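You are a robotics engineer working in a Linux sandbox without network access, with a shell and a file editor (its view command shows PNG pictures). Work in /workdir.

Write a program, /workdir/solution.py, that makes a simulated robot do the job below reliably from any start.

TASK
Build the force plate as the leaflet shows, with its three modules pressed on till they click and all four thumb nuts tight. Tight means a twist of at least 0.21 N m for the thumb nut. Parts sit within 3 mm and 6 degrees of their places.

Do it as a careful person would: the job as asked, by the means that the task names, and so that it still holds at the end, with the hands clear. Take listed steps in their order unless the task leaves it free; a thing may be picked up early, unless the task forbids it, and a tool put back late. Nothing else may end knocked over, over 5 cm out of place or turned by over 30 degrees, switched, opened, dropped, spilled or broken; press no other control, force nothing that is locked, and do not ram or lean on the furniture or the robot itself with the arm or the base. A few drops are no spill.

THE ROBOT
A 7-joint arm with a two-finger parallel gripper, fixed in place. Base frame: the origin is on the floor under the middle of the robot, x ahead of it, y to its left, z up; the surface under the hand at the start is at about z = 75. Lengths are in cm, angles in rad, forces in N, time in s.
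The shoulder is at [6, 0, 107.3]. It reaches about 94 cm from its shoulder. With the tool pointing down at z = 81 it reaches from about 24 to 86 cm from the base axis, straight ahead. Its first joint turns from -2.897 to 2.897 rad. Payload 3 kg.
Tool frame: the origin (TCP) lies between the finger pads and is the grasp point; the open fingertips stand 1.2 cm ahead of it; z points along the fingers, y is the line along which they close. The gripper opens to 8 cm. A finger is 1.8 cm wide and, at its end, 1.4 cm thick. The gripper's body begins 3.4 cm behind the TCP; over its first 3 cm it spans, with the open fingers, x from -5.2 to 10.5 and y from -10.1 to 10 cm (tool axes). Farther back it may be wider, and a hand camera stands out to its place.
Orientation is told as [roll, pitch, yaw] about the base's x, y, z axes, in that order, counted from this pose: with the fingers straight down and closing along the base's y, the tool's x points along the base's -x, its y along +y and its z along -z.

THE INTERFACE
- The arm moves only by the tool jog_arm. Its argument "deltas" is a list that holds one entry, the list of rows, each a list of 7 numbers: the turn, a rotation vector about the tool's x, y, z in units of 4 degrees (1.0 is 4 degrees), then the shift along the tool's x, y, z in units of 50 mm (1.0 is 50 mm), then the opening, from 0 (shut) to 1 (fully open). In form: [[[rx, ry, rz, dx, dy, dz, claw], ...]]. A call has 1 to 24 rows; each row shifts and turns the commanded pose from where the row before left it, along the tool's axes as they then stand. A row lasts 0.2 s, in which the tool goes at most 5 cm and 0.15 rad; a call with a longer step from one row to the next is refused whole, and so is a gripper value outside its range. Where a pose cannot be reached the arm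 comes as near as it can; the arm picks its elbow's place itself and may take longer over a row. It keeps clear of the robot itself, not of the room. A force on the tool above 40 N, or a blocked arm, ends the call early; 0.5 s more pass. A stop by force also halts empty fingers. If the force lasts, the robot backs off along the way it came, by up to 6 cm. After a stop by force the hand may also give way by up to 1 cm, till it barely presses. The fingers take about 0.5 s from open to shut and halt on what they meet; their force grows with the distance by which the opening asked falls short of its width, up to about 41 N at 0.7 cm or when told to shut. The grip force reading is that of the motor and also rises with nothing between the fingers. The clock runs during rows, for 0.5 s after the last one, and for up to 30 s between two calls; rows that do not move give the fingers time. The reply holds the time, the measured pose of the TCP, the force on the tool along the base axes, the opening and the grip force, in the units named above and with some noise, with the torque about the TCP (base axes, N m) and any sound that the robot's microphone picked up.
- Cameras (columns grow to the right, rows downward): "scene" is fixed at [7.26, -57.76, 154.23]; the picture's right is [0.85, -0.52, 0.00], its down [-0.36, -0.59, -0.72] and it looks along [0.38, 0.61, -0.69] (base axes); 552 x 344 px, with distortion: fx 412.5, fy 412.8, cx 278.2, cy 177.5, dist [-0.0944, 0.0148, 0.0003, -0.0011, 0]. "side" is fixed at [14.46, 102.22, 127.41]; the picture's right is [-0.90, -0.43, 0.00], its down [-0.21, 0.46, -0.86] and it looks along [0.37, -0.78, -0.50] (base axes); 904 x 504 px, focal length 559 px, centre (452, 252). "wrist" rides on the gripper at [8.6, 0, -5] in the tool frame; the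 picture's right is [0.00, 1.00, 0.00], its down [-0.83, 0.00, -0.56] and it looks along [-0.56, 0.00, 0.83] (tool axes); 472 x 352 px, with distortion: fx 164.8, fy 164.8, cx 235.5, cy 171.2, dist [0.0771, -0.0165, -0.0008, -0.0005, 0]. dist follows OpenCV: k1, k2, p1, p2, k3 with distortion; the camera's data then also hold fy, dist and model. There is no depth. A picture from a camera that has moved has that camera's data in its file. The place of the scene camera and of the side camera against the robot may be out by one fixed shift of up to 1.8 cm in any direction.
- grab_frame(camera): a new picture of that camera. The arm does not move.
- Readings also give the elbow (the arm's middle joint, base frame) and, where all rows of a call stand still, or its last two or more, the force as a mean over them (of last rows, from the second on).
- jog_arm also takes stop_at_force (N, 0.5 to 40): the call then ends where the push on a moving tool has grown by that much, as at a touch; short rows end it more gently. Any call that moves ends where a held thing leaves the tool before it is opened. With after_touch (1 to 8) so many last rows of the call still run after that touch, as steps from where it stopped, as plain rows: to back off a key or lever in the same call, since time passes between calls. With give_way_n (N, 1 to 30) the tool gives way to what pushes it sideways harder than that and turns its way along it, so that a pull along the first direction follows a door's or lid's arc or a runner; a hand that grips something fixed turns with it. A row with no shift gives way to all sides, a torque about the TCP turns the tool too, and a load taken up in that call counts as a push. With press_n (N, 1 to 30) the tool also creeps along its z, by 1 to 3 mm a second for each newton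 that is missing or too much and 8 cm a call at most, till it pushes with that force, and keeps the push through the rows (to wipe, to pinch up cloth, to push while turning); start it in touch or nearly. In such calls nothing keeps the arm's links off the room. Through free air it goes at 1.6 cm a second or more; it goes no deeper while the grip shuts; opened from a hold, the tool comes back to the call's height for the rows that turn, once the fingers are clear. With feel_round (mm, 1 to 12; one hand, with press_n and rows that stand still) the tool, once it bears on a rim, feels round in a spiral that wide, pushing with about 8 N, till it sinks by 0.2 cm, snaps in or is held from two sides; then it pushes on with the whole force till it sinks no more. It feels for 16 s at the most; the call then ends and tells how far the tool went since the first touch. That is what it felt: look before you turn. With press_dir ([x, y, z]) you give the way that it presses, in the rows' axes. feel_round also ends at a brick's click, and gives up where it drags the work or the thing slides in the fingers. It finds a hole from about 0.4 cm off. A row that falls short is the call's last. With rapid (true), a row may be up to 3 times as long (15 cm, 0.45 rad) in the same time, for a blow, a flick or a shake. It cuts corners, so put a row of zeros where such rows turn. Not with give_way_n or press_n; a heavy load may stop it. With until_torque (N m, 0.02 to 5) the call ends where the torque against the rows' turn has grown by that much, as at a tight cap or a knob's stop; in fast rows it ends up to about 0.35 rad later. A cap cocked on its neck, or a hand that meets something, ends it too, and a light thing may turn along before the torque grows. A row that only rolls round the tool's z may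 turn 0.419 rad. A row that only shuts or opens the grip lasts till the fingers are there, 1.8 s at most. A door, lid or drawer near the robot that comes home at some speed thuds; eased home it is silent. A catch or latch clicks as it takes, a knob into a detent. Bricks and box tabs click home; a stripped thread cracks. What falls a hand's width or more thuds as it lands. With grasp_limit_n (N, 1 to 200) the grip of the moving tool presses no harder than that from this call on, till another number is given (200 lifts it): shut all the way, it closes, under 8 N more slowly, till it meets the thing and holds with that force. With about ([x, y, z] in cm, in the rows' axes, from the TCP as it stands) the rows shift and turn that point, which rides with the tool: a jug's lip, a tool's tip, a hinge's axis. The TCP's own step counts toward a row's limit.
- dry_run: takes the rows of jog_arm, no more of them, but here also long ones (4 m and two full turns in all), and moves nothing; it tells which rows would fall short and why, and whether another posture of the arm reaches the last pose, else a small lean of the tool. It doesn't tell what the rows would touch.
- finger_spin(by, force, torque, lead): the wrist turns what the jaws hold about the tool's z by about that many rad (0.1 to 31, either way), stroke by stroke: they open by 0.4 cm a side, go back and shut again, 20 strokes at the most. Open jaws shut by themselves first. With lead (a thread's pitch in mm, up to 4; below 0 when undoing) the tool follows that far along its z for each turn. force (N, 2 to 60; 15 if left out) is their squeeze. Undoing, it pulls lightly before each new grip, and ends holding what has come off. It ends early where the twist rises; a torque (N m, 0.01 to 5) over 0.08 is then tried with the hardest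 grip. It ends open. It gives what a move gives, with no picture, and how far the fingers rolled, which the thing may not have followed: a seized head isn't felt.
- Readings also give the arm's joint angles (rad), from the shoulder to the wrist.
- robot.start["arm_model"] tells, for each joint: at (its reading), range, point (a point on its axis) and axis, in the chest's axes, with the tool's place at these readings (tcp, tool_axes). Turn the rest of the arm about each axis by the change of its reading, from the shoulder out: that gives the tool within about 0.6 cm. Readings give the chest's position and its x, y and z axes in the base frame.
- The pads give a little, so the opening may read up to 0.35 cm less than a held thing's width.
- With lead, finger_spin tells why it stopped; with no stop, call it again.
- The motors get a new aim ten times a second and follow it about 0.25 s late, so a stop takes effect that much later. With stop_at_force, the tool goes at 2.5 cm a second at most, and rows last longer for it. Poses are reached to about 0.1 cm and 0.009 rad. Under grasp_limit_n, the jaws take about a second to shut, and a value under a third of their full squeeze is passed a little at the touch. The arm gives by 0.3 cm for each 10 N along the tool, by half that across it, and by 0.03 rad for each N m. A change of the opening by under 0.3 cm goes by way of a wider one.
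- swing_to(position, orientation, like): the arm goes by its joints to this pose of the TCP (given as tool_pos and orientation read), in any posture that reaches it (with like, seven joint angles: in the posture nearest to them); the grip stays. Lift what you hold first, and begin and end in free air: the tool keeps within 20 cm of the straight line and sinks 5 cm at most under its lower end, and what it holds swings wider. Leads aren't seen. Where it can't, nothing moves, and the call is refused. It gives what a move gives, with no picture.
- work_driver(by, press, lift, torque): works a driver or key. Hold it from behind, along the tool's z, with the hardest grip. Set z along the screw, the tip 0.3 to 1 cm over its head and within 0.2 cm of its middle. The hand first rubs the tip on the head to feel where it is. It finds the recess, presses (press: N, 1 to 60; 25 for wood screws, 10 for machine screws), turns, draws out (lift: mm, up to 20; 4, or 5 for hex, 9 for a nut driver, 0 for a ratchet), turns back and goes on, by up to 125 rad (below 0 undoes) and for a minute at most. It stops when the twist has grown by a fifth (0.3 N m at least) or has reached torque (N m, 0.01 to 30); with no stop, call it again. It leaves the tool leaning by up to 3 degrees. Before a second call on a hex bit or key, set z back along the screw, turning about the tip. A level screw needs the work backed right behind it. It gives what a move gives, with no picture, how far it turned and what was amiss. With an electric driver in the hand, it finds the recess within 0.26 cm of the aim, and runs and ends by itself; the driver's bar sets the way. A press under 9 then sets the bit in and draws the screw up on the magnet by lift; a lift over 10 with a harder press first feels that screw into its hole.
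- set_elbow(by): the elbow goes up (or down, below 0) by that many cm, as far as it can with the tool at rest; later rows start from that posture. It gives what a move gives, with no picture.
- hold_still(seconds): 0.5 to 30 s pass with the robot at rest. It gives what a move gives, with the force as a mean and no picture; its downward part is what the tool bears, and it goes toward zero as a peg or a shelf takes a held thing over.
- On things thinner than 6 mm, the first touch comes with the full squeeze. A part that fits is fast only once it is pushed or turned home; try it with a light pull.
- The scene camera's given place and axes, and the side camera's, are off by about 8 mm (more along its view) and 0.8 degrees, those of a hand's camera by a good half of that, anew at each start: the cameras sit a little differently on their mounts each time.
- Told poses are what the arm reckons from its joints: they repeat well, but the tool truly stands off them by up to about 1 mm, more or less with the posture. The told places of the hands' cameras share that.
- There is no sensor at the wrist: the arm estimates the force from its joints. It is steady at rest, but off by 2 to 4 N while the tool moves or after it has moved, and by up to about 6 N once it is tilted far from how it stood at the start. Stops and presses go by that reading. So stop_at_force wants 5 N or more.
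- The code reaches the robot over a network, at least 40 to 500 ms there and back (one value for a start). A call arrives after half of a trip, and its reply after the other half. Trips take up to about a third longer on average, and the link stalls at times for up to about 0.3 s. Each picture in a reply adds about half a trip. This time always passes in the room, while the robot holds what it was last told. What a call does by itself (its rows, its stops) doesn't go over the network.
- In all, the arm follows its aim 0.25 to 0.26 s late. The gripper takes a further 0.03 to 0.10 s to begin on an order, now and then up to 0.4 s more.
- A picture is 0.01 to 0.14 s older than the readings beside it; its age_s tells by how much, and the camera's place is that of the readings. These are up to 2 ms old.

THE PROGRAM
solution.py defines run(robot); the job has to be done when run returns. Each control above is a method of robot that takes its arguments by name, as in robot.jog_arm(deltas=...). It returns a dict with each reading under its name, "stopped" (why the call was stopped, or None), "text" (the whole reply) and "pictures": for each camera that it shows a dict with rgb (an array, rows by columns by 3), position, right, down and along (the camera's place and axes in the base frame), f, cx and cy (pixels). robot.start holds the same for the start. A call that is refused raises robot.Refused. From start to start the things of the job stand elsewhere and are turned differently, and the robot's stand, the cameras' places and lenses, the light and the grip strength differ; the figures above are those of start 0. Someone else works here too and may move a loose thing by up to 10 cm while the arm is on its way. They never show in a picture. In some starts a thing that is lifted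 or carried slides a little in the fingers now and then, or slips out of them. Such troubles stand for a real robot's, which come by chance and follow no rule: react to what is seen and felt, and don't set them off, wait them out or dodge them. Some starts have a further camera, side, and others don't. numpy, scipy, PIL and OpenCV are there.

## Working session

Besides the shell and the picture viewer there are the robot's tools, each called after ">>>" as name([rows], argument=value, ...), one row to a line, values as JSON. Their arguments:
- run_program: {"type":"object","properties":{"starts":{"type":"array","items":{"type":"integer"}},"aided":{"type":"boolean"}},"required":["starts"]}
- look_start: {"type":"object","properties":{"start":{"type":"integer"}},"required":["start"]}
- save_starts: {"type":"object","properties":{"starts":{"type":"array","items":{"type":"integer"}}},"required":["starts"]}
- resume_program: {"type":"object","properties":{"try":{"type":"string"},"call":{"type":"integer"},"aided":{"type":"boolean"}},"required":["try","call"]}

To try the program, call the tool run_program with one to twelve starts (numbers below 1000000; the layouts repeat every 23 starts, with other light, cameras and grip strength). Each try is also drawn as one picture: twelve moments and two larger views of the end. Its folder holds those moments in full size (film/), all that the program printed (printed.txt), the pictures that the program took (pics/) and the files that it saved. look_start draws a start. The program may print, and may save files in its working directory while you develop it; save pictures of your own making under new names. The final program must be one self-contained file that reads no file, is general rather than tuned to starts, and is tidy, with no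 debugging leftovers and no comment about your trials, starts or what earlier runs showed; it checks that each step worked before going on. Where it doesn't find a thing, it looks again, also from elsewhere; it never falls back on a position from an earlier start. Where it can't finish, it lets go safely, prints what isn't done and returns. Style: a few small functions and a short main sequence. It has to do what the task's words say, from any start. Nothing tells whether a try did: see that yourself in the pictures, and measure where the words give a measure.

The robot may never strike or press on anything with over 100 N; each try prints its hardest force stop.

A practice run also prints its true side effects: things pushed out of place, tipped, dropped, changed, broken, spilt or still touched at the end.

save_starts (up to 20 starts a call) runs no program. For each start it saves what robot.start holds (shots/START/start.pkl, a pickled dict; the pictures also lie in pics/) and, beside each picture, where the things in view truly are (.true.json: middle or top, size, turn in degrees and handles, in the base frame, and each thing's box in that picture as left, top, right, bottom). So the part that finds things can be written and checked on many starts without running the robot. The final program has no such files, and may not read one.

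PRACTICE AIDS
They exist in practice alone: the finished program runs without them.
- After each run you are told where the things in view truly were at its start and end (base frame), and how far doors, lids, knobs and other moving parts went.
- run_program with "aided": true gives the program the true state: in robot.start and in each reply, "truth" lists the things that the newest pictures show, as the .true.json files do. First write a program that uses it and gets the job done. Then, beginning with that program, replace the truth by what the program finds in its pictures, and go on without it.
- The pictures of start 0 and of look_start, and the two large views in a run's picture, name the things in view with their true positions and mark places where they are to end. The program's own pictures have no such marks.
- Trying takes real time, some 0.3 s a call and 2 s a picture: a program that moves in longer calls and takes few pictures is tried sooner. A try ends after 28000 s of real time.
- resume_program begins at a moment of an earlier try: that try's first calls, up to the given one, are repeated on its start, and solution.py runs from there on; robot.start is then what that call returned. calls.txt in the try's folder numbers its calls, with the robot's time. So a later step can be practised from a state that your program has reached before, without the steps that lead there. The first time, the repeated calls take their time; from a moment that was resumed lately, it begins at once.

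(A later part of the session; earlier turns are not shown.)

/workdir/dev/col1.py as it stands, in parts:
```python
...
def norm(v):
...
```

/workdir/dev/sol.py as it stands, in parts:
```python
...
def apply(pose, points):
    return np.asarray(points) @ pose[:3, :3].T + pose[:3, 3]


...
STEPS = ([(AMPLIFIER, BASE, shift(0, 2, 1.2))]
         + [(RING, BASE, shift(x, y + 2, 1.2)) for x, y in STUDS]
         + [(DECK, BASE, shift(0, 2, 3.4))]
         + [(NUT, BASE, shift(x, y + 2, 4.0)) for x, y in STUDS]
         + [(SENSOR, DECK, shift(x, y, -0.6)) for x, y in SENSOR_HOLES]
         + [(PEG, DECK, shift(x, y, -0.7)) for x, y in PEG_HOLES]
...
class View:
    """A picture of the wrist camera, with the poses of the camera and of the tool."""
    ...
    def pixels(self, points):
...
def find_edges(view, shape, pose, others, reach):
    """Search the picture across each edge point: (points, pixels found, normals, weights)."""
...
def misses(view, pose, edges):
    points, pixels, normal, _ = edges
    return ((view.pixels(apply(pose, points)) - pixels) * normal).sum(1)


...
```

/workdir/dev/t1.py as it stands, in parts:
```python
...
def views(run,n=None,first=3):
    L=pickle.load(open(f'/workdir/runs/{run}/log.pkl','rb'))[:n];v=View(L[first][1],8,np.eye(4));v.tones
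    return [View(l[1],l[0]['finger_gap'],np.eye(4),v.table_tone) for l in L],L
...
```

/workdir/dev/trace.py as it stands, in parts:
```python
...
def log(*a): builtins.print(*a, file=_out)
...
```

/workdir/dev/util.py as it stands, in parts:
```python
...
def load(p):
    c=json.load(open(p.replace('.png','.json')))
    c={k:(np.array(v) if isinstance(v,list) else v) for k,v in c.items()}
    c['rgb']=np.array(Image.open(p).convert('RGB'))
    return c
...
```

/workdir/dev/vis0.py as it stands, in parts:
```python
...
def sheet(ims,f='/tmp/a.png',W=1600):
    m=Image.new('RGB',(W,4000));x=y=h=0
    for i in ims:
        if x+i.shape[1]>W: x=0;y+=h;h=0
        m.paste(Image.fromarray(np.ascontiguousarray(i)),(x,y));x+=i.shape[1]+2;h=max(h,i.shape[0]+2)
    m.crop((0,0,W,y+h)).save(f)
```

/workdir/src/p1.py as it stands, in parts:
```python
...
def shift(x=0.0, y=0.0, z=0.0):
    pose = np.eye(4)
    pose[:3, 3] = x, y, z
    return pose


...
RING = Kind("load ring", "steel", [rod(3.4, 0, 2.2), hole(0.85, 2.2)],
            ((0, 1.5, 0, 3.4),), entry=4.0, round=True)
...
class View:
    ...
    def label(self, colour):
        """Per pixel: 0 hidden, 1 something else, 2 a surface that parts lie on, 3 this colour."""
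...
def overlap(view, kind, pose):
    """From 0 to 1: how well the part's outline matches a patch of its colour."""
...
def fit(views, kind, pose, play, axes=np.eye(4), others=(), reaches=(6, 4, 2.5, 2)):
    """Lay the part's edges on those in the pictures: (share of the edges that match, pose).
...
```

```bash
cd /workdir/runs/012_start6; head -50 out.txt | cut -c1-190; grep -v '^ #' out.txt | cut -c1-170| tail -n +4; grep 'dry [^ ]' out.txt | head -5; du -sh .
```

```text
 #1 dry  (0.3s)
 #2 1  1.4 [47.95, -1.3, 101.97] [0.0, -0.002, -0.028] F [1.3, -1.1, -0.5] T [0.06, 0.21, 0.08] g 7.99 0.0   (0.7s)
 #3 PIC 0 (1.4s)
 #4 dry  (0.4s)
 #5 4  4.3 [45.38, 14.68, 102.08] [-0.005, 0.0, 0.349] F [0.8, -1.3, 0.8] T [0.22, -0.01, -0.01] g 7.99 0.0   (0.9s)
 #6 PIC 1 (1.2s)
 #7 dry  (0.5s)
 #8 4  7.1 [37.04, 28.26, 102.03] [0.004, 0.0, 0.745] F [0.3, -2.2, 0.6] T [0.26, 0.04, -0.02] g 7.99 0.0   (1.6s)
 #9 PIC 2 (1.2s)
 #10 dry  (0.4s)
 #11 4  10.0 [24.26, 37.87, 102.0] [-0.003, 0.002, 1.115] F [1.2, -0.7, 0.9] T [0.05, 0.1, 0.09] g 7.99 0.2   (0.9s)
 #12 PIC 3 (1.6s)
 #13 dry  (0.4s)
 #14 4  12.8 [8.71, 41.78, 102.07] [0.002, -0.002, 1.508] F [2.5, -1.0, 1.4] T [0.01, 0.19, 0.03] g 7.99 0.0   (1.5s)
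 #15 PIC 4 (1.2s)
 #16 dry  (0.6s)
 #17 4  16.4 [-7.15, 39.88, 102.07] [0.0, -0.003, 1.892] F [1.9, -1.0, 1.0] T [0.12, 0.19, 0.03] g 7.99 0.0   (1.6s)
 #18 PIC 5 (2.8s)
 #19 dry  (0.6s)
 #20 24  23.5 [45.87, -13.29, 102.13] [0.0, 0.0, -0.319] F [2.0, 0.8, 1.9] T [-0.02, 0.16, -0.02] g 7.99 0.1   (3.2s)
 #21 1  24.6 [44.45, -16.82, 102.1] [-0.002, 0.0, -0.412] F [-0.5, 0.7, 1.5] T [-0.06, -0.16, -0.05] g 7.99 0.0   (1.4s)
 #22 PIC 6 (1.2s)
LEAFLET 37474.5 [63.11, 53.58, 75.0] [0.0, -60.0, 41.5]
 #23 dry  (0.9s)
 #24 23  32.1 [37.56, 51.78, 90.07] [-0.003, -0.002, -0.435] F [2.3, -1.9, 1.3] T [0.22, 0.15, 0.03] g 7.99 0.1   (3.5s)
 #25 PIC 7 (1.7s)
 #26 dry  (0.5s)
 #27 11  36.3 [41.88, 44.59, 89.98] [0.004, 0.255, 0.972] F [-0.2, 1.2, 1.4] T [-0.07, -0.07, 0.02] g 7.99 0.1   (1.8s)
 #28 PIC 8 (1.2s)
 #29 dry  (0.5s)
 #30 13  41.0 [38.76, 41.83, 90.04] [0.005, 0.005, 2.527] F [0.6, 0.0, 1.1] T [0.0, -0.06, -0.01] g 7.99 0.1   (2.5s)
 #31 PIC 9 (1.3s)
 #32 dry  (0.4s)
 #33 12  45.4 [35.54, 49.41, 90.04] [0.0, 0.265, -2.258] F [0.5, -0.7, -0.2] T [0.08, -0.05, 0.02] g 7.99 0.1   (1.9s)
 #34 PIC 10 (1.9s)
LEAFLET 38651.0 [62.98, 54.16, 75.0] [-0.0, -60.0, 40.7]
SURVEY [38.23, 46.66, 75.0] [0.0, 0.0, -48.0] [-0.3   0.09  0.3  -0.01  0.56 -0.05] [ 5.1465178  -0.01286507 -0.14073277]
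SCAN 0.0
 #35 dry  (1.8s)
 #36 10  52.3 [36.01, 16.51, 91.24] [-0.005, 0.52, 3.131] F [0.5, 1.1, 1.4] T [-0.07, 0.1, -0.04] g 7.99 0.1   (1.7s)
 #37 PIC 11 (1.7s)
 #38 dry  (0.5s)
 #39 6  55.6 [21.84, 31.27, 91.25] [0.005, 0.526, -2.791] F [0.3, -0.3, 0.7] T [-0.04, 0.0, -0.06] g 7.99 0.0   (1.1s)
 #40 PIC 12 (1.3s)
 #41 dry  (0.6s)
 #42 11  60.0 [-5.16, 53.78, 91.31] [0.004, 0.52, -2.089] F [1.6, -0.1, 1.5] T [0.03, 0.23, -0.05] g 7.99 0.0   (1.9s)
 #43 PIC 13 (1.6s)
 #44 dry  (0.5s)
 #45 6  63.3 [15.84, 54.03, 91.23] [-0.01, 0.524, -2.45] F [-1.5, 0.2, 1.4] T [-0.15, -0.08, -0.1] g 7.99 0.1   (1.3s)
 #46 PIC 14 (1.1s)
SCAN 0.0
EXAMINE amplifier module [46.7 15.1 75.9] real 94
  ident [(0.87, [46.7, 15.1, 75.9])]
FOUND amplifier module [46.69, 15.11, 75.02] [0.0, 0.0, 133.5]
PLAN amplifier module 106 cost 0.2 [20.4, 43.4, 76.5, 113.1, -0.0, 0.0] open 5.2 
EXAMINE load ring [61.3  1.6 76.1] real 103
  ident [(0.7, [55.6, 16.1, 76.1]), (0.58, [69.4, 10.2, 76.1]), (0.49, [61.4, 1.7, 76.1])]
  ident [(0.54, [61.4, 1.7, 76.1]), (0.53, [55.6, 16.1, 76.1]), (0.3, [69.4, 10.2, 76.1])]
FOUND load ring [55.64, 16.11, 75.0] [-0.0, 0.0, -0.1]
PLAN load ring 614 cost 0.0 [18.0, 52.2, 76.5, 41.9, -0.0, 0.0] open 5.0 
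EXAMINE load ring [37.7 18.4 76.1] real 114
  ident [(0.61, [37.7, 18.4, 76.1]), (0.09, [36.1, 24.9, 76.1])]
FOUND load ring [37.73, 18.37, 75.0] [-0.0, -0.0, -2.5]
PLAN load ring 612 cost 0.0 [30.1, 36.7, 76.5, 12.4, -0.0, -0.0] open 5.0 
EXAMINE load ring [69.3 10.1 76.1] real 121
  ident [(0.79, [61.3, 1.6, 76.1]), (0.44, [69.4, 10.2, 76.1]), (0.22, [82.2, 10.8, 76.1])]
  ident [(0.54, [69.4, 10.2, 76.1]), (0.53, [61.3, 1.8, 76.1])]
FOUND load ring [61.34, 1.76, 75.0] [-0.0, -0.0, -0.0]
PLAN load ring 634 cost 0.0 [1.8, 55.4, 76.5, 43.2, -0.0, -0.0] open 5.0 
EXAMINE load ring [55.7 16.1 76.1] real 132
  ident [(0.33, [69.4, 10.2, 76.1])]
  ident [(0.31, [69.3, 10.2, 76.1]), (0.18, [82.2, 10.9, 76.1])]
  ident [(0.51, [69.3, 10.2, 76.1]), (0.09, [82.2, 11.0, 76.1])]
FOUND load ring [69.33, 10.2, 75.0] [-0.0, 0.0, -0.0]
PLAN load ring 600 cost 0.0 [9.2, 64.1, 76.5, 50.8, -0.0, 0.0] open 5.0 
EXAMINE deck plate [24.4 73.8 76.3] real 148
  ident [(0.9, [24.4, 73.8, 76.3])]
FOUND deck plate [24.36, 73.86, 75.96] [3.9, 2.6, 21.6]
PLAN deck plate 16 cost 0.0 [80.0, 72.5, 78.3, 31.5, 4.3, -1.9] open 2.8 
EXAMINE thumb nut [70.  -2.7 76. ] real 157
  ident [(0.65, [70.0, -2.7, 76.0])]
FOUND thumb nut [70.04, -2.7, 75.0] [0.0, 0.0, -0.1]
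PLAN thumb nut 361 cost 0.0 [-2.4, 64.1, 76.4, 47.3, 0.0, 0.0] open 4.5 
EXAMINE thumb nut [63.8 21.3 76. ] real 166
  ident [(0.64, [63.8, 21.4, 76.0]), (0.06, [74.7, 34.3, 76.0])]
FOUND thumb nut [63.84, 21.35, 75.0] [0.0, 0.0, 0.6]
PLAN thumb nut 366 cost 0.0 [20.3, 61.7, 76.4, 40.3, 0.0, -0.0] open 4.5 
EXAMINE thumb nut [46.9 22.7 76. ] real 174
  ident [(0.67, [46.9, 22.8, 76.0])]
FOUND thumb nut [46.9, 22.84, 75.0] [0.0, -0.0, 1.3]
PLAN thumb nut 365 cost 0.0 [29.2, 46.8, 76.4, 47.2, 0.0, -0.0] open 4.5 
EXAMINE thumb nut [85.4 23.4 76. ] real 181
  ident [(0.62, [85.4, 23.4, 76.0]), (0.11, [74.7, 34.3, 76.0]), (0.09, [93.3, 18.9, 76.0])]
FOUND thumb nut [85.41, 23.39, 75.0] [0.0, 0.0, 0.2]
PLAN thumb nut 126 cost 2.0 [16.4, 82.8, 76.5, 13.7, 4.8, -19.4] open 4.5 STAGE
EXAMINE vibration sensor [92.8 19.3 77.9] real 189
  ident [(0.78, [92.9, 19.3, 77.9])]
FOUND vibration sensor [92.95, 19.25, 75.0] [-0.0, 0.0, 0.0]
PLAN vibration sensor 56 cost 7.5 [12.5, 89.1, 78.3, 167.5, -10.8, -48.8] open 3.2 
EXAMINE vibration sensor [75.  34.3 75.9] real 194
  ident [(0.78, [75.0, 34.3, 75.9]), (0.11, [65.1, 22.5, 75.9])]
FOUND vibration sensor [72.67, 32.53, 76.03] [-180.0, 87.0, -143.1]
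PLAN vibration sensor 14 cost 0.8 [26.5, 77.4, 76.4, 10.4, 1.8, -9.8] open 3.2 STAGE
EXAMINE fence peg [52.1 51.7 77.5] real 203
  ident [(0.6, [52.0, 51.9, 77.5]), (0.47, [41.8, 48.7, 79.7]), (0.18, [43.4, 49.6, 81.5])]
FOUND fence peg [52.01, 51.87, 75.0] [-0.0, 0.0, -0.3]
PLAN fence peg 278 cost 0.0 [48.4, 69.3, 77.9, 26.2, 0.0, 0.0] open 3.0 
EXAMINE fence peg [50.7  7.3 75.7] real 212
  ident [(0.63, [58.4, 22.7, 75.7]), (0.58, [51.1, 9.2, 77.5]), (0.13, [39.6, 12.7, 77.5])]
FOUND fence peg [51.1, 9.25, 75.0] [0.0, 0.0, 0.7]
PLAN fence peg 644 cost 0.0 [11.6, 46.0, 77.9, 49.1, 0.0, -0.0] open 3.0 
EXAMINE fence peg [36.9 49.3 79.7] real 220
  ident [(0.38, [39.2, 48.7, 81.5]), (0.16, [36.1, 40.3, 78.7]), (0.07, [36.6, 57.4, 79.7])]
  ident [(0.39, [39.9, 47.9, 79.7]), (0.21, [36.3, 39.9, 78.7]), (0.14, [30.4, 37.2, 75.7])]
  ident [(0.4, [39.7, 48.5, 81.5]), (0.32, [31.0, 46.2, 78.7]), (0.19, [36.4, 40.0, 78.7])]
FOUND fence peg None
EXAMINE fence peg [58.  21.5 77.5] real 234
  ident [(0.62, [57.9, 21.5, 77.5]), (0.15, [48.1, 16.8, 75.7])]
FOUND fence peg [57.9, 21.47, 75.0] [0.0, 0.0, 0.7]
PLAN fence peg 648 cost 0.0 [22.5, 56.2, 77.9, 38.2, 0.0, 0.0] open 3.0 
EXAMINE fence peg [80.3 34.4 75.7] real 240
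  ident [(0.56, [79.2, 32.8, 77.5]), (0.25, [74.3, 31.1, 75.7]), (0.22, [71.9, 33.7, 75.7])]
FOUND fence peg [79.17, 32.81, 75.0] [0.0, 0.0, -0.8]
PLAN fence peg 158 cost 2.6 [24.1, 80.2, 77.9, 5.0, 0.9, -10.0] open 3.0 
EXAMINE backing board [12.2 54.  75.5] real 248
  ident [(0.9, [12.2, 53.9, 75.6])]
FOUND backing board [12.23, 53.91, 75.01] [0.0, -0.0, 51.3]
PLAN backing board 77 cost 0.0 [83.4, 54.3, 76.4, -32.1, -0.0, -0.0] open 6.0 
EXAMINE pine test piece [28.8 33.  77.2] real 257
  ident [(0.83, [28.8, 33.0, 77.2])]
FOUND pine test piece [28.77, 32.96, 74.99] [0.0, -0.1, 110.4]
PLAN pine test piece 24 cost 0.0 [55.4, 40.1, 78.2, 55.0, 0.1, -0.0] open 6.0 
EXAMINE battery module [37.5 26.3 76.5] real 263
  ident [(0.86, [37.5, 26.3, 76.6])]
FOUND battery module [37.54, 26.3, 75.06] [0.0, -0.0, 134.9]
PLAN battery module 72 cost 1.1 [39.8, 41.1, 77.3, 5.1, 0.0, 0.0] open 6.8 
EXAMINE radio module [82.  11.1 76.3] real 270
  ident [(0.24, [82.5, 10.6, 76.3])]
  ident [(0.79, [82.0, 11.1, 76.3])]
FOUND radio module [82.02, 11.13, 75.02] [0.0, -0.0, 146.1]
PLAN radio module 29 cost 0.1 [8.3, 76.8, 77.0, 47.8, 0.0, 0.0] open 5.0 
30M	.
```

>>> run_program(starts=[24,25,26,27,28,30,32,33,34,35,39,40])

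```text
start 24: the program ran to its end; ended at 420 s after 305 calls; force stops 0; side effects: none; picture: runs/013_start24/film.png
truly, at the start (base frame, cm): force plate base middle [42.1, 46.2, 77.6], turned -46.0 degrees; load ring middle [64.8, 3.3, 76.1], turned 105.0 degrees; load ring middle [60.2, 12.4, 76.1], turned -44.0 degrees; load ring middle [45.6, 14.3, 76.1], turned 130.0 degrees; load ring middle [65.1, 21.7, 76.1], turned -12.0 degrees; deck plate middle [19.2, 74.4, 78.2], turned -175.0 degrees; fence peg middle [57.9, 50.9, 76.8], turned -136.0 degrees; fence peg middle [83.8, 27.6, 76.8], turned 111.0 degrees; fence peg middle [76.3, 36.7, 76.8], turned -76.0 degrees; fence peg middle [88.5, 16.7, 76.8], turned -151.0 degrees; vibration sensor middle [68.0, 9.2, 77.1], turned -141.0 degrees; vibration sensor middle [61.5, 40.7, 77.1], turned 16.0 degrees; backing board middle [10.8, 53.4, 75.6], turned 162.0 degrees; pine test piece middle [28.5, 37.6, 77.2], turned 149.0 degrees; amplifier module middle [56.6, 23.6, 75.9], turned -176.0 degrees; battery module middle [42.0, 20.4, 76.5], turned -72.0 degrees
truly, at the end (base frame, cm): force plate base middle [42.1, 46.2, 77.6], turned -46.0 degrees; load ring middle [64.8, 3.3, 76.1], turned 105.0 degrees; load ring middle [60.2, 12.4, 76.1], turned -44.0 degrees; load ring middle [45.6, 14.3, 76.1], turned 130.0 degrees; load ring middle [65.1, 21.7, 76.1], turned -12.0 degrees; deck plate middle [19.2, 74.4, 78.2], turned -175.0 degrees; fence peg middle [57.9, 50.9, 76.8], turned -136.0 degrees; fence peg middle [83.8, 27.6, 76.8], turned 111.0 degrees; fence peg middle [76.3, 36.7, 76.8], turned -76.0 degrees; fence peg middle [88.5, 16.7, 76.8], turned -151.0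 degrees; vibration sensor middle [68.0, 9.2, 77.1], turned -141.0 degrees; vibration sensor middle [61.5, 40.7, 77.1], turned 16.0 degrees; backing board middle [10.8, 53.4, 75.6], turned 162.0 degrees; pine test piece middle [28.5, 37.6, 77.2], turned 149.0 degrees; amplifier module middle [56.6, 23.6, 75.9], turned -176.0 degrees; battery module middle [42.0, 20.4, 76.5], turned -72.0 degrees

start 25: the program ran to its end; ended at 529 s after 498 calls; force stops 0; side effects: none; picture: runs/013_start25/film.png
truly, at the start (base frame, cm): force plate base middle [37.3, 39.5, 77.6], turned 137.0 degrees; load ring middle [79.6, 27.7, 76.1], turned -172.0 degrees; load ring middle [63.6, 37.5, 76.1], turned -127.0 degrees; load ring middle [83.4, 35.6, 76.1], turned -152.0 degrees; load ring middle [62.7, -10.3, 76.1], turned -63.0 degrees; deck plate middle [20.0, 76.7, 77.6], turned 164.0 degrees; fence peg middle [70.9, 6.2, 76.8], turned -54.0 degrees; fence peg middle [48.5, 24.6, 76.8], turned -2.0 degrees; fence peg middle [48.4, 18.8, 76.8], turned -173.0 degrees; fence peg middle [45.6, 22.0, 76.8], turned 12.0 degrees; vibration sensor middle [54.7, 25.8, 77.1], turned 24.0 degrees; vibration sensor middle [60.6, 12.5, 77.1], turned 5.0 degrees; backing board middle [5.7, 72.4, 75.6], turned 39.0 degrees; pine test piece middle [12.7, 47.5, 77.2], turned -7.0 degrees; amplifier module middle [57.7, 43.6, 75.9], turned -11.0 degrees; battery module middle [61.4, 5.3, 76.5], turned 71.0 degrees
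truly, at the end (base frame, cm): force plate base middle [37.3, 39.5, 77.6], turned 137.0 degrees; load ring middle [79.6, 27.7, 76.1], turned -172.0 degrees; load ring middle [63.6, 37.5, 76.1], turned -127.0 degrees; load ring middle [83.4, 35.6, 76.1], turned -152.0 degrees; load ring middle [62.7, -10.3, 76.1], turned -63.0 degrees; deck plate middle [20.0, 76.7, 77.6], turned 164.0 degrees; fence peg middle [70.9, 6.2, 76.8], turned -54.0 degrees; fence peg middle [48.5, 24.6, 76.8], turned -2.0 degrees; fence peg middle [48.4, 18.8, 76.8], turned -173.0 degrees; fence peg middle [45.6, 22.0, 76.8], turned 12.0 degrees; vibration sensor middle [54.7, 25.8, 77.1], turned 24.0 degrees; vibration sensor middle [60.6, 12.5, 77.1], turned 5.0 degrees; backing board middle [5.7, 72.4, 75.6], turned 39.0 degrees; pine test piece middle [12.7, 47.5, 77.2], turned -7.0 degrees; amplifier module middle [57.7, 43.6, 75.9], turned -11.0 degrees; battery module middle [61.4, 5.3, 76.5], turned 71.0 degrees
no load ring was found
no load ring was found

start 26: the program ran to its end; ended at 247 s after 142 calls; force stops 0; side effects: none; picture: runs/013_start26/film.png
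truly, at the start (base frame, cm): force plate base middle [48.6, 43.7, 77.6], turned -38.0 degrees; load ring middle [40.9, 25.3, 76.1], turned 77.0 degrees; load ring middle [46.4, 19.8, 76.1], turned -138.0 degrees; load ring middle [85.8, 34.8, 76.1], turned -107.0 degrees; load ring middle [72.3, 7.4, 76.1], turned 154.0 degrees; deck plate middle [23.9, 71.9, 78.0], turned -111.0 degrees; fence peg middle [67.5, 22.2, 76.8], turned -131.0 degrees; fence peg middle [31.8, 27.2, 76.8], turned 57.0 degrees; fence peg middle [65.0, 47.1, 76.8], turned 143.0 degrees; fence peg middle [71.3, 15.1, 76.8], turned 155.0 degrees; vibration sensor middle [56.8, 4.7, 77.1], turned -136.0 degrees; vibration sensor middle [62.7, 30.9, 77.1], turned 97.0 degrees; backing board middle [21.8, 52.5, 75.6], turned 143.0 degrees; pine test piece middle [9.9, 48.7, 77.2], turned -30.0 degrees; amplifier module middle [61.4, 23.8, 75.9], turned -72.0 degrees; battery module middle [78.1, 0.3, 76.5], turned 25.0 degrees
truly, at the end (base frame, cm): force plate base middle [48.6, 43.7, 77.6], turned -38.0 degrees; load ring middle [40.9, 25.3, 76.1], turned 77.0 degrees; load ring middle [46.4, 19.8, 76.1], turned -138.0 degrees; load ring middle [85.8, 34.8, 76.1], turned -107.0 degrees; load ring middle [72.3, 7.4, 76.1], turned 154.0 degrees; deck plate middle [23.9, 71.9, 78.0], turned -111.0 degrees; fence peg middle [67.5, 22.2, 76.8], turned -131.0 degrees; fence peg middle [31.8, 27.2, 76.8], turned 57.0 degrees; fence peg middle [65.0, 47.1, 76.8], turned 143.0 degrees; fence peg middle [71.3, 15.1, 76.8], turned 155.0 degrees; vibration sensor middle [56.8, 4.7, 77.1], turned -136.0 degrees; vibration sensor middle [62.7, 30.9, 77.1], turned 97.0 degrees; backing board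 middle [21.8, 52.5, 75.6], turned 143.0 degrees; pine test piece middle [9.9, 48.7, 77.2], turned -30.0 degrees; amplifier module middle [61.4, 23.8, 75.9], turned -72.0 degrees; battery module middle [78.1, 0.3, 76.5], turned 25.0 degrees

start 27: the program ran to its end; ended at 185 s after 136 calls; force stops 0; side effects: none; picture: runs/013_start27/film.png
truly, at the start (base frame, cm): force plate base middle [33.6, 51.7, 77.6], turned -45.0 degrees; load ring middle [18.2, 47.1, 76.1], turned -9.0 degrees; load ring middle [25.0, 36.3, 76.1], turned 64.0 degrees; load ring middle [58.2, 15.0, 76.1], turned 104.0 degrees; load ring middle [54.1, 8.2, 76.1], turned -66.0 degrees; deck plate middle [-5.2, 76.1, 76.6], turned 53.0 degrees; fence peg middle [31.9, 25.8, 76.8], turned 106.0 degrees; fence peg middle [62.5, 45.5, 76.8], turned -44.0 degrees; fence peg middle [51.4, 55.1, 76.8], turned -157.0 degrees; fence peg middle [65.7, 25.1, 76.8], turned -46.0 degrees; vibration sensor middle [39.5, 18.9, 77.1], turned -63.0 degrees; vibration sensor middle [56.8, 35.3, 75.9], turned 126.0 degrees; backing board middle [2.7, 62.2, 75.6], turned -145.0 degrees; pine test piece middle [14.4, 60.2, 77.2], turned 53.0 degrees; amplifier module middle [52.8, 25.3, 75.9], turned -18.0 degrees; battery module middle [69.7, 45.1, 76.5], turned -81.0 degrees
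truly, at the end (base frame, cm): force plate base middle [33.6, 51.7, 77.6], turned -45.0 degrees; load ring middle [18.2, 47.1, 76.1], turned -9.0 degrees; load ring middle [25.0, 36.3, 76.1], turned 64.0 degrees; load ring middle [58.2, 15.0, 76.1], turned 104.0 degrees; load ring middle [54.1, 8.2, 76.1], turned -66.0 degrees; deck plate middle [-5.2, 76.1, 76.6], turned 53.0 degrees; fence peg middle [31.9, 25.8, 76.8], turned 106.0 degrees; fence peg middle [62.5, 45.5, 76.8], turned -44.0 degrees; fence peg middle [51.4, 55.1, 76.8], turned -157.0 degrees; fence peg middle [65.7, 25.1, 76.8], turned -46.0 degrees; vibration sensor middle [39.5, 18.9, 77.1], turned -63.0 degrees; vibration sensor middle [56.8, 35.3, 75.9], turned 126.0 degrees; backing board middle [2.7, 62.2, 75.6], turned -145.0 degrees; pine test piece middle [14.4, 60.2, 77.2], turned 53.0 degrees; amplifier module middle [52.8, 25.3, 75.9], turned -18.0 degrees; battery module middle [69.7, 45.1, 76.5], turned -81.0 degrees

start 28: the program ran to its end; ended at 265 s after 170 calls; force stops 0; side effects: none; picture: runs/013_start28/film.png
truly, at the start (base frame, cm): force plate base middle [50.2, 49.7, 77.6], turned -45.0 degrees; load ring middle [40.3, 29.6, 76.1], turned -24.0 degrees; load ring middle [91.4, 13.1, 76.1], turned 141.0 degrees; load ring middle [74.6, 18.5, 76.1], turned 88.0 degrees; load ring middle [71.3, 4.9, 76.1], turned -141.0 degrees; deck plate middle [13.0, 76.5, 76.6], turned 103.0 degrees; fence peg middle [73.2, 49.3, 76.8], turned 159.0 degrees; fence peg middle [69.6, 55.2, 76.8], turned 82.0 degrees; fence peg middle [64.9, 21.3, 76.8], turned 23.0 degrees; fence peg middle [63.2, 10.6, 76.8], turned 48.0 degrees; vibration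 sensor middle [65.6, 53.7, 77.1], turned 13.0 degrees; vibration sensor middle [53.5, 18.7, 77.1], turned 170.0 degrees; backing board middle [28.7, 59.9, 75.6], turned 50.0 degrees; pine test piece middle [54.2, 66.6, 77.2], turned -46.0 degrees; amplifier module middle [39.2, 38.8, 75.9], turned 176.0 degrees; battery module middle [73.3, 10.8, 76.5], turned 117.0 degrees
truly, at the end (base frame, cm): force plate base middle [50.2, 49.7, 77.6], turned -45.0 degrees; load ring middle [40.3, 29.6, 76.1], turned -24.0 degrees; load ring middle [91.4, 13.1, 76.1], turned 141.0 degrees; load ring middle [74.6, 18.5, 76.1], turned 88.0 degrees; load ring middle [71.3, 4.9, 76.1], turned -141.0 degrees; deck plate middle [13.0, 76.5, 76.6], turned 103.0 degrees; fence peg middle [73.2, 49.3, 76.8], turned 159.0 degrees; fence peg middle [69.6, 55.2, 76.8], turned 82.0 degrees; fence peg middle [64.9, 21.3, 76.8], turned 23.0 degrees; fence peg middle [63.2, 10.6, 76.8], turned 48.0 degrees; vibration sensor middle [65.6, 53.7, 77.1], turned 13.0 degrees; vibration sensor middle [53.5, 18.7, 77.1], turned 170.0 degrees; backing board middle [28.7, 59.9, 75.6], turned 50.0 degrees; pine test piece middle [54.2, 66.6, 77.2], turned -46.0 degrees; amplifier module middle [39.2, 38.8, 75.9], turned 176.0 degrees; battery module middle [73.3, 10.8, 76.5], turned 117.0 degrees

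start 30: the program ran to its end; ended at 206 s after 153 calls; force stops 0; side effects: none; picture: runs/013_start30/film.png
truly, at the start (base frame, cm): force plate base middle [35.4, 49.5, 77.6], turned -45.0 degrees; load ring middle [56.9, 30.1, 76.1], turned -108.0 degrees; load ring middle [30.8, 31.6, 76.1], turned -6.0 degrees; load ring middle [45.4, 20.3, 76.1], turned -167.0 degrees; load ring middle [70.7, 15.6, 76.1], turned -9.0 degrees; deck plate middle [20.4, 82.6, 77.4], turned -148.0 degrees; fence peg middle [39.1, 63.4, 76.8], turned 137.0 degrees; fence peg middle [48.1, 10.7, 76.8], turned -160.0 degrees; fence peg middle [59.3, 47.9, 75.7], turned -53.0 degrees; fence peg middle [51.1, 25.9, 76.8], turned -115.0 degrees; vibration sensor middle [68.7, 40.2, 77.1], turned 31.0 degrees; vibration sensor middle [53.0, 53.8, 77.1], turned -151.0 degrees; backing board middle [-2.0, 70.0, 75.6], turned 103.0 degrees; pine test piece middle [11.5, 61.6, 77.2], turned -86.0 degrees; amplifier module middle [24.3, 37.3, 75.9], turned -141.0 degrees; battery module middle [65.4, 23.2, 76.5], turned 0.0 degrees
truly, at the end (base frame, cm): force plate base middle [35.4, 49.5, 77.6], turned -45.0 degrees; load ring middle [56.9, 30.1, 76.1], turned -108.0 degrees; load ring middle [30.8, 31.6, 76.1], turned -6.0 degrees; load ring middle [45.4, 20.3, 76.1], turned -167.0 degrees; load ring middle [70.7, 15.6, 76.1], turned -9.0 degrees; deck plate middle [20.4, 82.6, 77.4], turned -148.0 degrees; fence peg middle [39.1, 63.4, 76.8], turned 137.0 degrees; fence peg middle [48.1, 10.7, 76.8], turned -160.0 degrees; fence peg middle [59.3, 47.9, 75.7], turned -53.0 degrees; fence peg middle [51.1, 25.9, 76.8], turned -115.0 degrees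; vibration sensor middle [68.7, 40.2, 77.1], turned 31.0 degrees; vibration sensor middle [53.0, 53.8, 77.1], turned -151.0 degrees; backing board middle [-2.0, 70.0, 75.6], turned 103.0 degrees; pine test piece middle [11.5, 61.6, 77.2], turned -86.0 degrees; amplifier module middle [24.3, 37.3, 75.9], turned -141.0 degrees; battery module middle [65.4, 23.2, 76.5], turned 0.0 degrees

start 32: the program ran to its end; ended at 326 s after 224 calls; force stops 0; side effects: none; picture: runs/013_start32/film.png
truly, at the start (base frame, cm): force plate base middle [56.0, 26.0, 77.6], turned -89.0 degrees; load ring middle [58.0, -1.6, 76.1], turned 94.0 degrees; load ring middle [70.1, 27.4, 76.1], turned 14.0 degrees; load ring middle [50.0, -2.5, 76.1], turned -42.0 degrees; load ring middle [42.5, -12.9, 76.1], turned -78.0 degrees; deck plate middle [48.1, 72.3, 77.8], turned -18.0 degrees; fence peg middle [59.6, -9.3, 76.8], turned 19.0 degrees; fence peg middle [36.9, 26.4, 76.8], turned -143.0 degrees; fence peg middle [73.4, 10.3, 76.8], turned 62.0 degrees; fence peg middle [74.2, 17.9, 76.8], turned 117.0 degrees; vibration sensor middle [39.8, 11.8, 77.1], turned 26.0 degrees; vibration sensor middle [67.6, -25.9, 77.1], turned -123.0 degrees; backing board middle [44.2, 68.2, 75.6], turned -99.0 degrees; pine test piece middle [47.8, 50.3, 77.2], turned -118.0 degrees; amplifier module middle [39.2, 34.7, 75.9], turned 42.0 degrees; battery module middle [51.4, -13.7, 76.5], turned -6.0 degrees
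truly, at the end (base frame, cm): force plate base middle [56.0, 26.0, 77.6], turned -89.0 degrees; load ring middle [58.0, -1.6, 76.1], turned 94.0 degrees; load ring middle [70.1, 27.4, 76.1], turned 14.0 degrees; load ring middle [50.0, -2.5, 76.1], turned -42.0 degrees; load ring middle [42.5, -12.9, 76.1], turned -78.0 degrees; deck plate middle [48.1, 72.3, 77.8], turned -18.0 degrees; fence peg middle [59.6, -9.3, 76.8], turned 19.0 degrees; fence peg middle [36.9, 26.4, 76.8], turned -143.0 degrees; fence peg middle [73.4, 10.3, 76.8], turned 62.0 degrees; fence peg middle [74.2, 17.9, 76.8], turned 117.0 degrees; vibration sensor middle [39.8, 11.8, 77.1], turned 26.0 degrees; vibration sensor middle [67.6, -25.9, 77.1], turned -123.0 degrees; backing board middle [44.2, 68.2, 75.6], turned -99.0 degrees; pine test piece middle [47.8, 50.3, 77.2], turned -118.0 degrees; amplifier module middle [39.2, 34.7, 75.9], turned 42.0 degrees; battery module middle [51.4, -13.7, 76.5], turned -6.0 degrees
no backing board was found

start 33: the program ran to its end; ended at 265 s after 195 calls; force stops 0; side effects: none; picture: runs/013_start33/film.png
truly, at the start (base frame, cm): force plate base middle [54.5, 27.9, 77.6], turned -94.0 degrees; load ring middle [38.3, 24.3, 76.1], turned 35.0 degrees; load ring middle [37.8, 2.3, 76.1], turned -127.0 degrees; load ring middle [34.4, -24.9, 76.1], turned -40.0 degrees; load ring middle [71.9, -23.2, 76.1], turned 128.0 degrees; deck plate middle [59.8, 65.7, 77.7], turned -177.0 degrees; fence peg middle [49.7, 3.7, 76.8], turned 31.0 degrees; fence peg middle [72.6, 13.5, 76.8], turned 22.0 degrees; fence peg middle [57.8, 9.2, 76.8], turned 40.0 degrees; fence peg middle [72.0, 2.8, 76.8], turned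 2.0 degrees; vibration sensor middle [36.7, -7.5, 77.1], turned 4.0 degrees; vibration sensor middle [37.1, -16.4, 77.1], turned 97.0 degrees; backing board middle [40.7, 69.2, 75.6], turned 108.0 degrees; pine test piece middle [42.0, 47.8, 77.2], turned 173.0 degrees; amplifier module middle [39.3, 11.5, 75.9], turned 159.0 degrees; battery module middle [53.6, -27.3, 76.5], turned 113.0 degrees
truly, at the end (base frame, cm): force plate base middle [54.5, 27.9, 77.6], turned -94.0 degrees; load ring middle [38.3, 24.3, 76.1], turned 35.0 degrees; load ring middle [37.8, 2.3, 76.1], turned -127.0 degrees; load ring middle [34.4, -24.9, 76.1], turned -40.0 degrees; load ring middle [71.9, -23.2, 76.1], turned 128.0 degrees; deck plate middle [59.8, 65.7, 77.7], turned -177.0 degrees; fence peg middle [49.7, 3.7, 76.8], turned 31.0 degrees; fence peg middle [72.6, 13.5, 76.8], turned 22.0 degrees; fence peg middle [57.8, 9.2, 76.8], turned 40.0 degrees; fence peg middle [72.0, 2.8, 76.8], turned 2.0 degrees; vibration sensor middle [36.7, -7.5, 77.1], turned 4.0 degrees; vibration sensor middle [37.1, -16.4, 77.1], turned 97.0 degrees; backing board middle [40.7, 69.2, 75.6], turned 108.0 degrees; pine test piece middle [42.0, 47.8, 77.2], turned 173.0 degrees; amplifier module middle [39.3, 11.5, 75.9], turned 159.0 degrees; battery module middle [53.6, -27.3, 76.5], turned 113.0 degrees

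start 34: the program ran to its end; ended at 292 s after 176 calls; force stops 0; side effects: none; picture: runs/013_start34/film.png
truly, at the start (base frame, cm): force plate base middle [31.7, 45.1, 77.6], turned -52.0 degrees; load ring middle [57.2, 15.0, 76.1], turned 69.0 degrees; load ring middle [50.4, 0.2, 76.1], turned -41.0 degrees; load ring middle [62.5, 1.2, 76.1], turned -94.0 degrees; load ring middle [61.0, 42.0, 76.1], turned -29.0 degrees; deck plate middle [12.9, 74.8, 77.9], turned 45.0 degrees; fence peg middle [52.2, 10.1, 76.8], turned -160.0 degrees; fence peg middle [63.8, 18.5, 76.8], turned -142.0 degrees; fence peg middle [47.8, 5.6, 76.8], turned -54.0 degrees; fence peg middle [54.7, 4.4, 76.8], turned 146.0 degrees; vibration sensor middle [81.3, 25.6, 77.1], turned 24.0 degrees; vibration sensor middle [50.7, 24.1, 77.1], turned -66.0 degrees; backing board middle [3.2, 51.6, 75.6], turned -97.0 degrees; pine test piece middle [22.8, 28.2, 77.2], turned 124.0 degrees; amplifier module middle [43.3, 20.4, 75.9], turned -137.0 degrees; battery module middle [48.9, 32.1, 76.5], turned -138.0 degrees
truly, at the end (base frame, cm): force plate base middle [31.7, 45.1, 77.6], turned -52.0 degrees; load ring middle [57.2, 15.0, 76.1], turned 69.0 degrees; load ring middle [50.4, 0.2, 76.1], turned -41.0 degrees; load ring middle [62.5, 1.2, 76.1], turned -94.0 degrees; load ring middle [61.0, 42.0, 76.1], turned -29.0 degrees; deck plate middle [12.9, 74.8, 77.9], turned 45.0 degrees; fence peg middle [52.2, 10.1, 76.8], turned -160.0 degrees; fence peg middle [63.8, 18.5, 76.8], turned -142.0 degrees; fence peg middle [47.8, 5.6, 76.8], turned -54.0 degrees; fence peg middle [54.7, 4.4, 76.8], turned 146.0 degrees; vibration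 sensor middle [81.3, 25.6, 77.1], turned 24.0 degrees; vibration sensor middle [50.7, 24.1, 77.1], turned -66.0 degrees; backing board middle [3.2, 51.6, 75.6], turned -97.0 degrees; pine test piece middle [22.8, 28.2, 77.2], turned 124.0 degrees; amplifier module middle [43.3, 20.4, 75.9], turned -137.0 degrees; battery module middle [48.9, 32.1, 76.5], turned -138.0 degrees

start 35: the program ran to its end; ended at 198 s after 130 calls; force stops 0; side effects: none; picture: runs/013_start35/film.png
truly, at the start (base frame, cm): force plate base middle [63.5, 31.7, 77.6], turned -112.0 degrees; load ring middle [80.0, -9.1, 76.1], turned -171.0 degrees; load ring middle [55.3, -6.3, 76.1], turned 177.0 degrees; load ring middle [45.9, 23.5, 76.1], turned 67.0 degrees; load ring middle [83.1, -14.7, 76.1], turned 7.0 degrees; deck plate middle [64.9, 67.5, 78.2], turned -126.0 degrees; fence peg middle [61.9, 4.9, 76.8], turned 25.0 degrees; fence peg middle [55.0, 8.0, 76.8], turned 62.0 degrees; fence peg middle [59.2, -11.7, 76.8], turned -79.0 degrees; fence peg middle [73.0, -20.2, 76.8], turned 149.0 degrees; vibration sensor middle [58.1, -1.1, 77.1], turned -171.0 degrees; vibration sensor middle [55.1, 12.1, 77.1], turned 162.0 degrees; backing board middle [46.9, 70.9, 75.6], turned -122.0 degrees; pine test piece middle [44.7, 57.2, 77.2], turned 153.0 degrees; amplifier module middle [62.4, -5.7, 75.9], turned -175.0 degrees; battery module middle [63.0, -24.2, 76.5], turned -83.0 degrees
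truly, at the end (base frame, cm): force plate base middle [63.5, 31.7, 77.6], turned -112.0 degrees; load ring middle [80.0, -9.1, 76.1], turned -171.0 degrees; load ring middle [55.3, -6.3, 76.1], turned 177.0 degrees; load ring middle [45.9, 23.5, 76.1], turned 67.0 degrees; load ring middle [83.1, -14.7, 76.1], turned 7.0 degrees; deck plate middle [64.9, 67.5, 78.2], turned -126.0 degrees; fence peg middle [61.9, 4.9, 76.8], turned 25.0 degrees; fence peg middle [55.0, 8.0, 76.8], turned 62.0 degrees; fence peg middle [59.2, -11.7, 76.8], turned -79.0 degrees; fence peg middle [73.0, -20.2, 76.8], turned 149.0 degrees; vibration sensor middle [58.1, -1.1, 77.1], turned -171.0 degrees; vibration sensor middle [55.1, 12.1, 77.1], turned 162.0 degrees; backing board middle [46.9, 70.9, 75.6], turned -122.0 degrees; pine test piece middle [44.7, 57.2, 77.2], turned 153.0 degrees; amplifier module middle [62.4, -5.7, 75.9], turned -175.0 degrees; battery module middle [63.0, -24.2, 76.5], turned -83.0 degrees

start 39: the program ran to its end; ended at 527 s after 613 calls; force stops 0; side effects: none; picture: runs/013_start39/film.png
truly, at the start (base frame, cm): force plate base middle [47.3, 35.9, 77.6], turned -3.0 degrees; load ring middle [45.5, 4.8, 76.1], turned -30.0 degrees; load ring middle [42.8, -3.3, 76.1], turned -154.0 degrees; load ring middle [54.0, -12.6, 76.1], turned -88.0 degrees; load ring middle [81.9, -5.4, 76.1], turned 75.0 degrees; deck plate middle [45.9, 76.1, 77.4], turned -159.0 degrees; fence peg middle [42.0, 14.2, 76.8], turned -19.0 degrees; fence peg middle [50.2, -2.6, 76.8], turned -154.0 degrees; fence peg middle [51.0, 8.1, 76.8], turned -83.0 degrees; fence peg middle [37.8, 21.7, 76.8], turned -148.0 degrees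; vibration sensor middle [66.9, -15.0, 77.1], turned -17.0 degrees; vibration sensor middle [75.1, 2.0, 77.1], turned 153.0 degrees; backing board middle [39.4, 68.2, 75.6], turned -76.0 degrees; pine test piece middle [42.3, 52.5, 77.2], turned 151.0 degrees; amplifier module middle [39.2, -22.2, 75.9], turned -104.0 degrees; battery module middle [32.3, 2.1, 76.5], turned -11.0 degrees
truly, at the end (base frame, cm): force plate base middle [47.3, 35.9, 77.6], turned -3.0 degrees; load ring middle [45.5, 4.8, 76.1], turned -30.0 degrees; load ring middle [42.8, -3.3, 76.1], turned -154.0 degrees; load ring middle [54.0, -12.6, 76.1], turned -88.0 degrees; load ring middle [81.9, -5.4, 76.1], turned 75.0 degrees; deck plate middle [45.9, 76.1, 77.4], turned -159.0 degrees; fence peg middle [42.0, 14.2, 76.8], turned -19.0 degrees; fence peg middle [50.2, -2.6, 76.8], turned -154.0 degrees; fence peg middle [51.0, 8.1, 76.8], turned -83.0 degrees; fence peg middle [37.8, 21.7, 76.8], turned -148.0 degrees; vibration sensor middle [66.9, -15.0, 77.1], turned -17.0 degrees; vibration sensor middle [75.1, 2.0, 77.1], turned 153.0 degrees; backing board middle [39.4, 68.2, 75.6], turned -76.0 degrees; pine test piece middle [42.3, 52.5, 77.2], turned 151.0 degrees; amplifier module middle [39.2, -22.2, 75.9], turned -104.0 degrees; battery module middle [32.3, 2.1, 76.5], turned -11.0 degrees
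no backing board was found

start 40: the program ran to its end; ended at 224 s after 138 calls; force stops 0; side effects: none; picture: runs/013_start40/film.png
truly, at the start (base frame, cm): force plate base middle [47.3, 35.1, 77.6], turned -48.0 degrees; load ring middle [43.7, 13.2, 76.1], turned -19.0 degrees; load ring middle [62.0, -2.5, 76.1], turned 140.0 degrees; load ring middle [79.8, -6.9, 76.1], turned 173.0 degrees; load ring middle [91.6, 2.0, 76.1], turned -78.0 degrees; deck plate middle [15.3, 68.4, 77.7], turned -165.0 degrees; fence peg middle [67.6, 12.6, 76.8], turned -106.0 degrees; fence peg middle [62.9, 43.0, 76.8], turned 87.0 degrees; fence peg middle [55.6, 5.3, 76.8], turned 76.0 degrees; fence peg middle [46.0, 8.4, 76.8], turned -121.0 degrees; vibration sensor middle [68.2, 16.2, 75.9], turned -57.0 degrees; vibration sensor middle [78.0, 31.5, 77.1], turned 42.0 degrees; backing board middle [24.9, 49.3, 75.6], turned 35.0 degrees; pine test piece middle [29.9, 25.2, 77.2], turned 147.0 degrees; amplifier module middle [48.9, 3.5, 75.9], turned -159.0 degrees; battery module middle [61.0, 16.4, 76.5], turned -99.0 degrees
truly, at the end (base frame, cm): force plate base middle [47.3, 35.1, 77.6], turned -48.0 degrees; load ring middle [43.7, 13.2, 76.1], turned -19.0 degrees; load ring middle [62.0, -2.5, 76.1], turned 140.0 degrees; load ring middle [79.8, -6.9, 76.1], turned 173.0 degrees; load ring middle [91.6, 2.0, 76.1], turned -78.0 degrees; deck plate middle [15.3, 68.4, 77.7], turned -165.0 degrees; fence peg middle [67.6, 12.6, 76.8], turned -106.0 degrees; fence peg middle [62.9, 43.0, 76.8], turned 87.0 degrees; fence peg middle [55.6, 5.3, 76.8], turned 76.0 degrees; fence peg middle [46.0, 8.4, 76.8], turned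 -121.0 degrees; vibration sensor middle [68.2, 16.2, 75.9], turned -57.0 degrees; vibration sensor middle [78.0, 31.5, 77.1], turned 42.0 degrees; backing board middle [24.9, 49.3, 75.6], turned 35.0 degrees; pine test piece middle [29.9, 25.2, 77.2], turned 147.0 degrees; amplifier module middle [48.9, 3.5, 75.9], turned -159.0 degrees; battery module middle [61.0, 16.4, 76.5], turned -99.0 degrees
```

```bash
cd /workdir/dev; export OMP_NUM_THREADS=1; cat > lg.py <<'E'
import pickle,glob,sys,re,time
from sol import *
from vis0 import sheet
KINDS={k.name:k for k,_,_ in STEPS}
PAL={'table':(90,90,90),'steel':(0,255,255),'white':(255,255,255),'grey':(130,130,200),'blue':(0,0,255),'green':(0,200,0),'wood':(200,170,110),'brown':(110,40,20),'yellow':(255,255,0),'orange':(255,120,0),'black':(255,0,255)}
class Log:
    def __init__(s,run):
        s.run=run;s.rec=[];f=open(f'/workdir/runs/{run}/log.pkl','rb')
        while True:
            try:s.rec.append(pickle.load(f))
            except Exception:break
        s.pics=[r for r in s.rec if r[0]=='pic'];sv=s.of('survey');_,s.corr,s.tone,s.base,s.leaflet=sv[0] if sv else (0,np.eye(4),None,0,0)
    def of(s,k): return [r for r in s.rec if r[0]==k]
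    def view(s,i):
        _,gap,p,tr,tag=s.pics[i];return View(dict(p,rgb=cv2.imdecode(p['png'],1)),gap,s.corr,s.tone)
def runs(n): return sorted((p.split('/')[-1] for p in glob.glob(f'/workdir/runs/{n}_start*')),key=lambda r:int(r.split('start')[1]))
def crop(v,items,size=150,pad=10,text='',mask=None,others=(),dots=True):
    uv=np.vstack([v.pixels(apply(T,p.corners)) for k,T in items[:1] for p in k.shape]).clip(0,v.size);c=(uv.min(0)+uv.max(0))/2;h=np.ptp(uv,axis=0).max()/2+pad;sc=size/2/h
    M=np.array([[-sc,0,size/2+sc*c[0]],[0,-sc,size/2+sc*c[1]]]);src=255*(v.rgb/255)**.75 if mask is None else np.dstack([np.float32(mask)*255]*3)
    im=np.uint8(cv2.warpAffine(src,M,(size,size),flags=cv2.INTER_CUBIC).clip(0,255))
    for k,T in items if dots else ():
        e=find_edges(v,k.shape,T,others,2);ok=(abs(misses(v,T,e))<1)&(e[3]>0)
        for u,o in zip(v.pixels(apply(T,e[0]))@M[:,:2].T+M[:,2],ok): cv2.circle(im,tuple(int(a) for a in u.round()),0 if size<200 else 1,(0,255,0) if o else (255,0,255),-1)
    cv2.putText(im,text,(1,10),0,.38,(255,0,0));return im
E
for r in ../runs/013_*; do echo $(basename $r) scans $(grep -c ^SCAN $r/out.txt) none: $(grep 'FOUND.*None' $r/out.txt | awk '{print $3}' | sort | uniq -c | tr -s ' \n' ' ') dry $(grep -c 'dry [^ ]' $r/out.txt); grep ^PLAN $r/out.txt | awk '{for(i=1;i<NF;i++) if($i=="cost" && $(i+1)>3.5 || $i=="NONE") print "   ",$0}' | cut -c1-110; done; cat ../runs/013_*/out.txt | grep 'dry [^ ]' | cut -c1-170 | head -4
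```

```text
013_start24 scans 3 none: 1 peg 10 ring dry 4
013_start25 scans 6 none: 1 peg 22 ring dry 4
    PLAN amplifier module 30 cost 4.3 [40.2, 67.6, 76.5, 38.3, 6.2, -7.8] open 6.6 
    PLAN thumb nut 86 cost 3.8 [15.3, 85.7, 76.6, 163.7, -11.3, -38.4] open 4.5 STAGE
013_start26 scans 1 none: dry 0
    PLAN load ring 48 cost 1000.0 [23.5, 87.2, 76.5, -33.9, -0.0, -0.0] open 5.0 
    PLAN fence peg 48 cost 1000.0 [38.6, 75.6, 77.9, -9.1, 0.0, 0.0] open 3.0 
    PLAN pine test piece 180 cost 11.9 [85.4, 48.9, 78.2, 65.4, -9.0, 4.1] open 5.2 
013_start27 scans 1 none: dry 0
    PLAN battery module 48 cost 6.4 [35.3, 78.0, 77.2, -26.8, 5.4, -2.7] open 7.0 
013_start28 scans 2 none: 2 module dry 0
    PLAN load ring 108 cost 4.5 [8.8, 86.5, 76.6, 171.2, -6.1, -39.5] open 5.0 
    PLAN thumb nut 64 cost 5.5 [46.1, 82.7, 76.5, 180.2, 0.1, -20.0] open 4.5 STAGE
    PLAN fence peg 88 cost 4.2 [41.0, 84.3, 77.9, 168.9, -5.8, -29.4] open 3.0 
    PLAN pine test piece 4 cost 1014.5 [54.2, 82.3, 78.2, 79.6, -0.0, 0.0] open 6.0 
013_start30 scans 1 none: 2 peg dry 4
    PLAN thumb nut 84 cost 3.8 [19.6, 85.6, 76.6, 160.0, -13.7, -37.6] open 4.5 STAGE
    PLAN radio module 79 cost 4.6 [39.8, 50.6, 77.0, 148.0, 5.3, 8.5] open 5.0 
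013_start32 scans 3 none: 3 board dry 0
    PLAN fence peg 92 cost 3.9 [14.7, 70.5, 77.9, -29.8, -4.9, -8.7] open 3.0 
    PLAN battery module 174 cost 3.8 [-16.9, 47.5, 77.4, 101.5, 0.0, 0.0] open 6.8 
013_start33 scans 2 none: 3 module dry 8
013_start34 scans 1 none: 2 peg 2 test dry 4
    PLAN load ring 756 cost 4.9 [0.4, 44.4, 76.5, 44.6, 0.0, -0.0] open 5.0 
    PLAN pine test piece 180 cost 18.1 [59.3, 32.9, 78.2, 64.7, -0.1, 0.1] open 5.2 
013_start35 scans 1 none: dry 0
    PLAN deck plate 4 cost 1000.0 [48.4, 84.2, 79.2, -83.8, 0.1, 4.5] open 2.8 
    PLAN thumb nut 73 cost 4.3 [3.2, 72.0, 76.3, -17.7, 0.0, -0.0] open 4.5 
013_start39 scans 4 none: 2 board 2 peg 3 ring dry 346
013_start40 scans 1 none: dry 4
    PLAN load ring 118 cost 4.2 [1.3, 85.6, 76.6, 176.1, -2.7, -39.9] open 5.0 
    PLAN thumb nut 78 cost 5.2 [21.4, 86.6, 76.6, 187.9, 5.5, -39.6] open 4.5 STAGE
    PLAN vibration sensor 23 cost 3.6 [14.0, 63.3, 76.4, 27.2, -4.6, 8.9] open 3.2 STAGE
 #13 dry row 4 (row 4: the arm would meet the robot's body; short by 3.8 cm and 0.087 rad; another posture of the arm reaches the last pose) (0.4s)
 #14 dry row 4 (row 4: the arm would meet the robot's body; short by 3.8 cm and 0.087 rad; another posture of the arm reaches the last pose) (0.8s)
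 #15 dry row 4 (row 4: the arm would meet the robot's body; short by 3.8 cm and 0.087 rad; another posture of the arm reaches the last pose) (0.3s)
 #16 dry row 4 (row 4: the arm would meet the robot's body; short by 3.8 cm and 0.087 rad; another posture of the arm reaches the last pose) (0.4s)
```

```bash
cd /workdir/dev; export OMP_NUM_THREADS=1; cat > t6.py <<'E'
from lg import *
ims=[];k=KINDS[sys.argv[1]]
for r in runs('013'):
    L=Log(r)
    for _,i,n,T,*_ in [p for p in L.of('plan') if p[2]==k.name][:int(sys.argv[2])]:
        v=L.view(i);ims+=[crop(v,[(k,T)],130,text='%s e%.2f'%(r[-2:],fit([v],k,T,k.play,reaches=(2,))[0])),crop(v,[(k,T)],130,mask=(v.label(k.colour)/3)**2,text='o%.2f'%overlap(v,k,T))]
if k is RING:
  L=Log('013_start25')
  for p in ([79.6, 27.7],[63.6, 37.5],[83.4, 35.6],[62.7, -10.3]):
    T=shift(*p,75)
    for i in sorted(range(len(L.pics)),key=lambda i:norm(np.array(L.pics[i][2]['position'][:2])-p))[:4:2]:
        v=L.view(i);ims+=[crop(v,[(k,T)],130,text='x e%.2f'%(fit([v],k,T,k.play,reaches=(2,))[0])),crop(v,[(k,T)],130,mask=(v.label(k.colour)/3)**2,text='o%.2f'%overlap(v,k,T))]
sheet(ims)
E
python t6.py "load ring" 3
```

```text
(no output)
```

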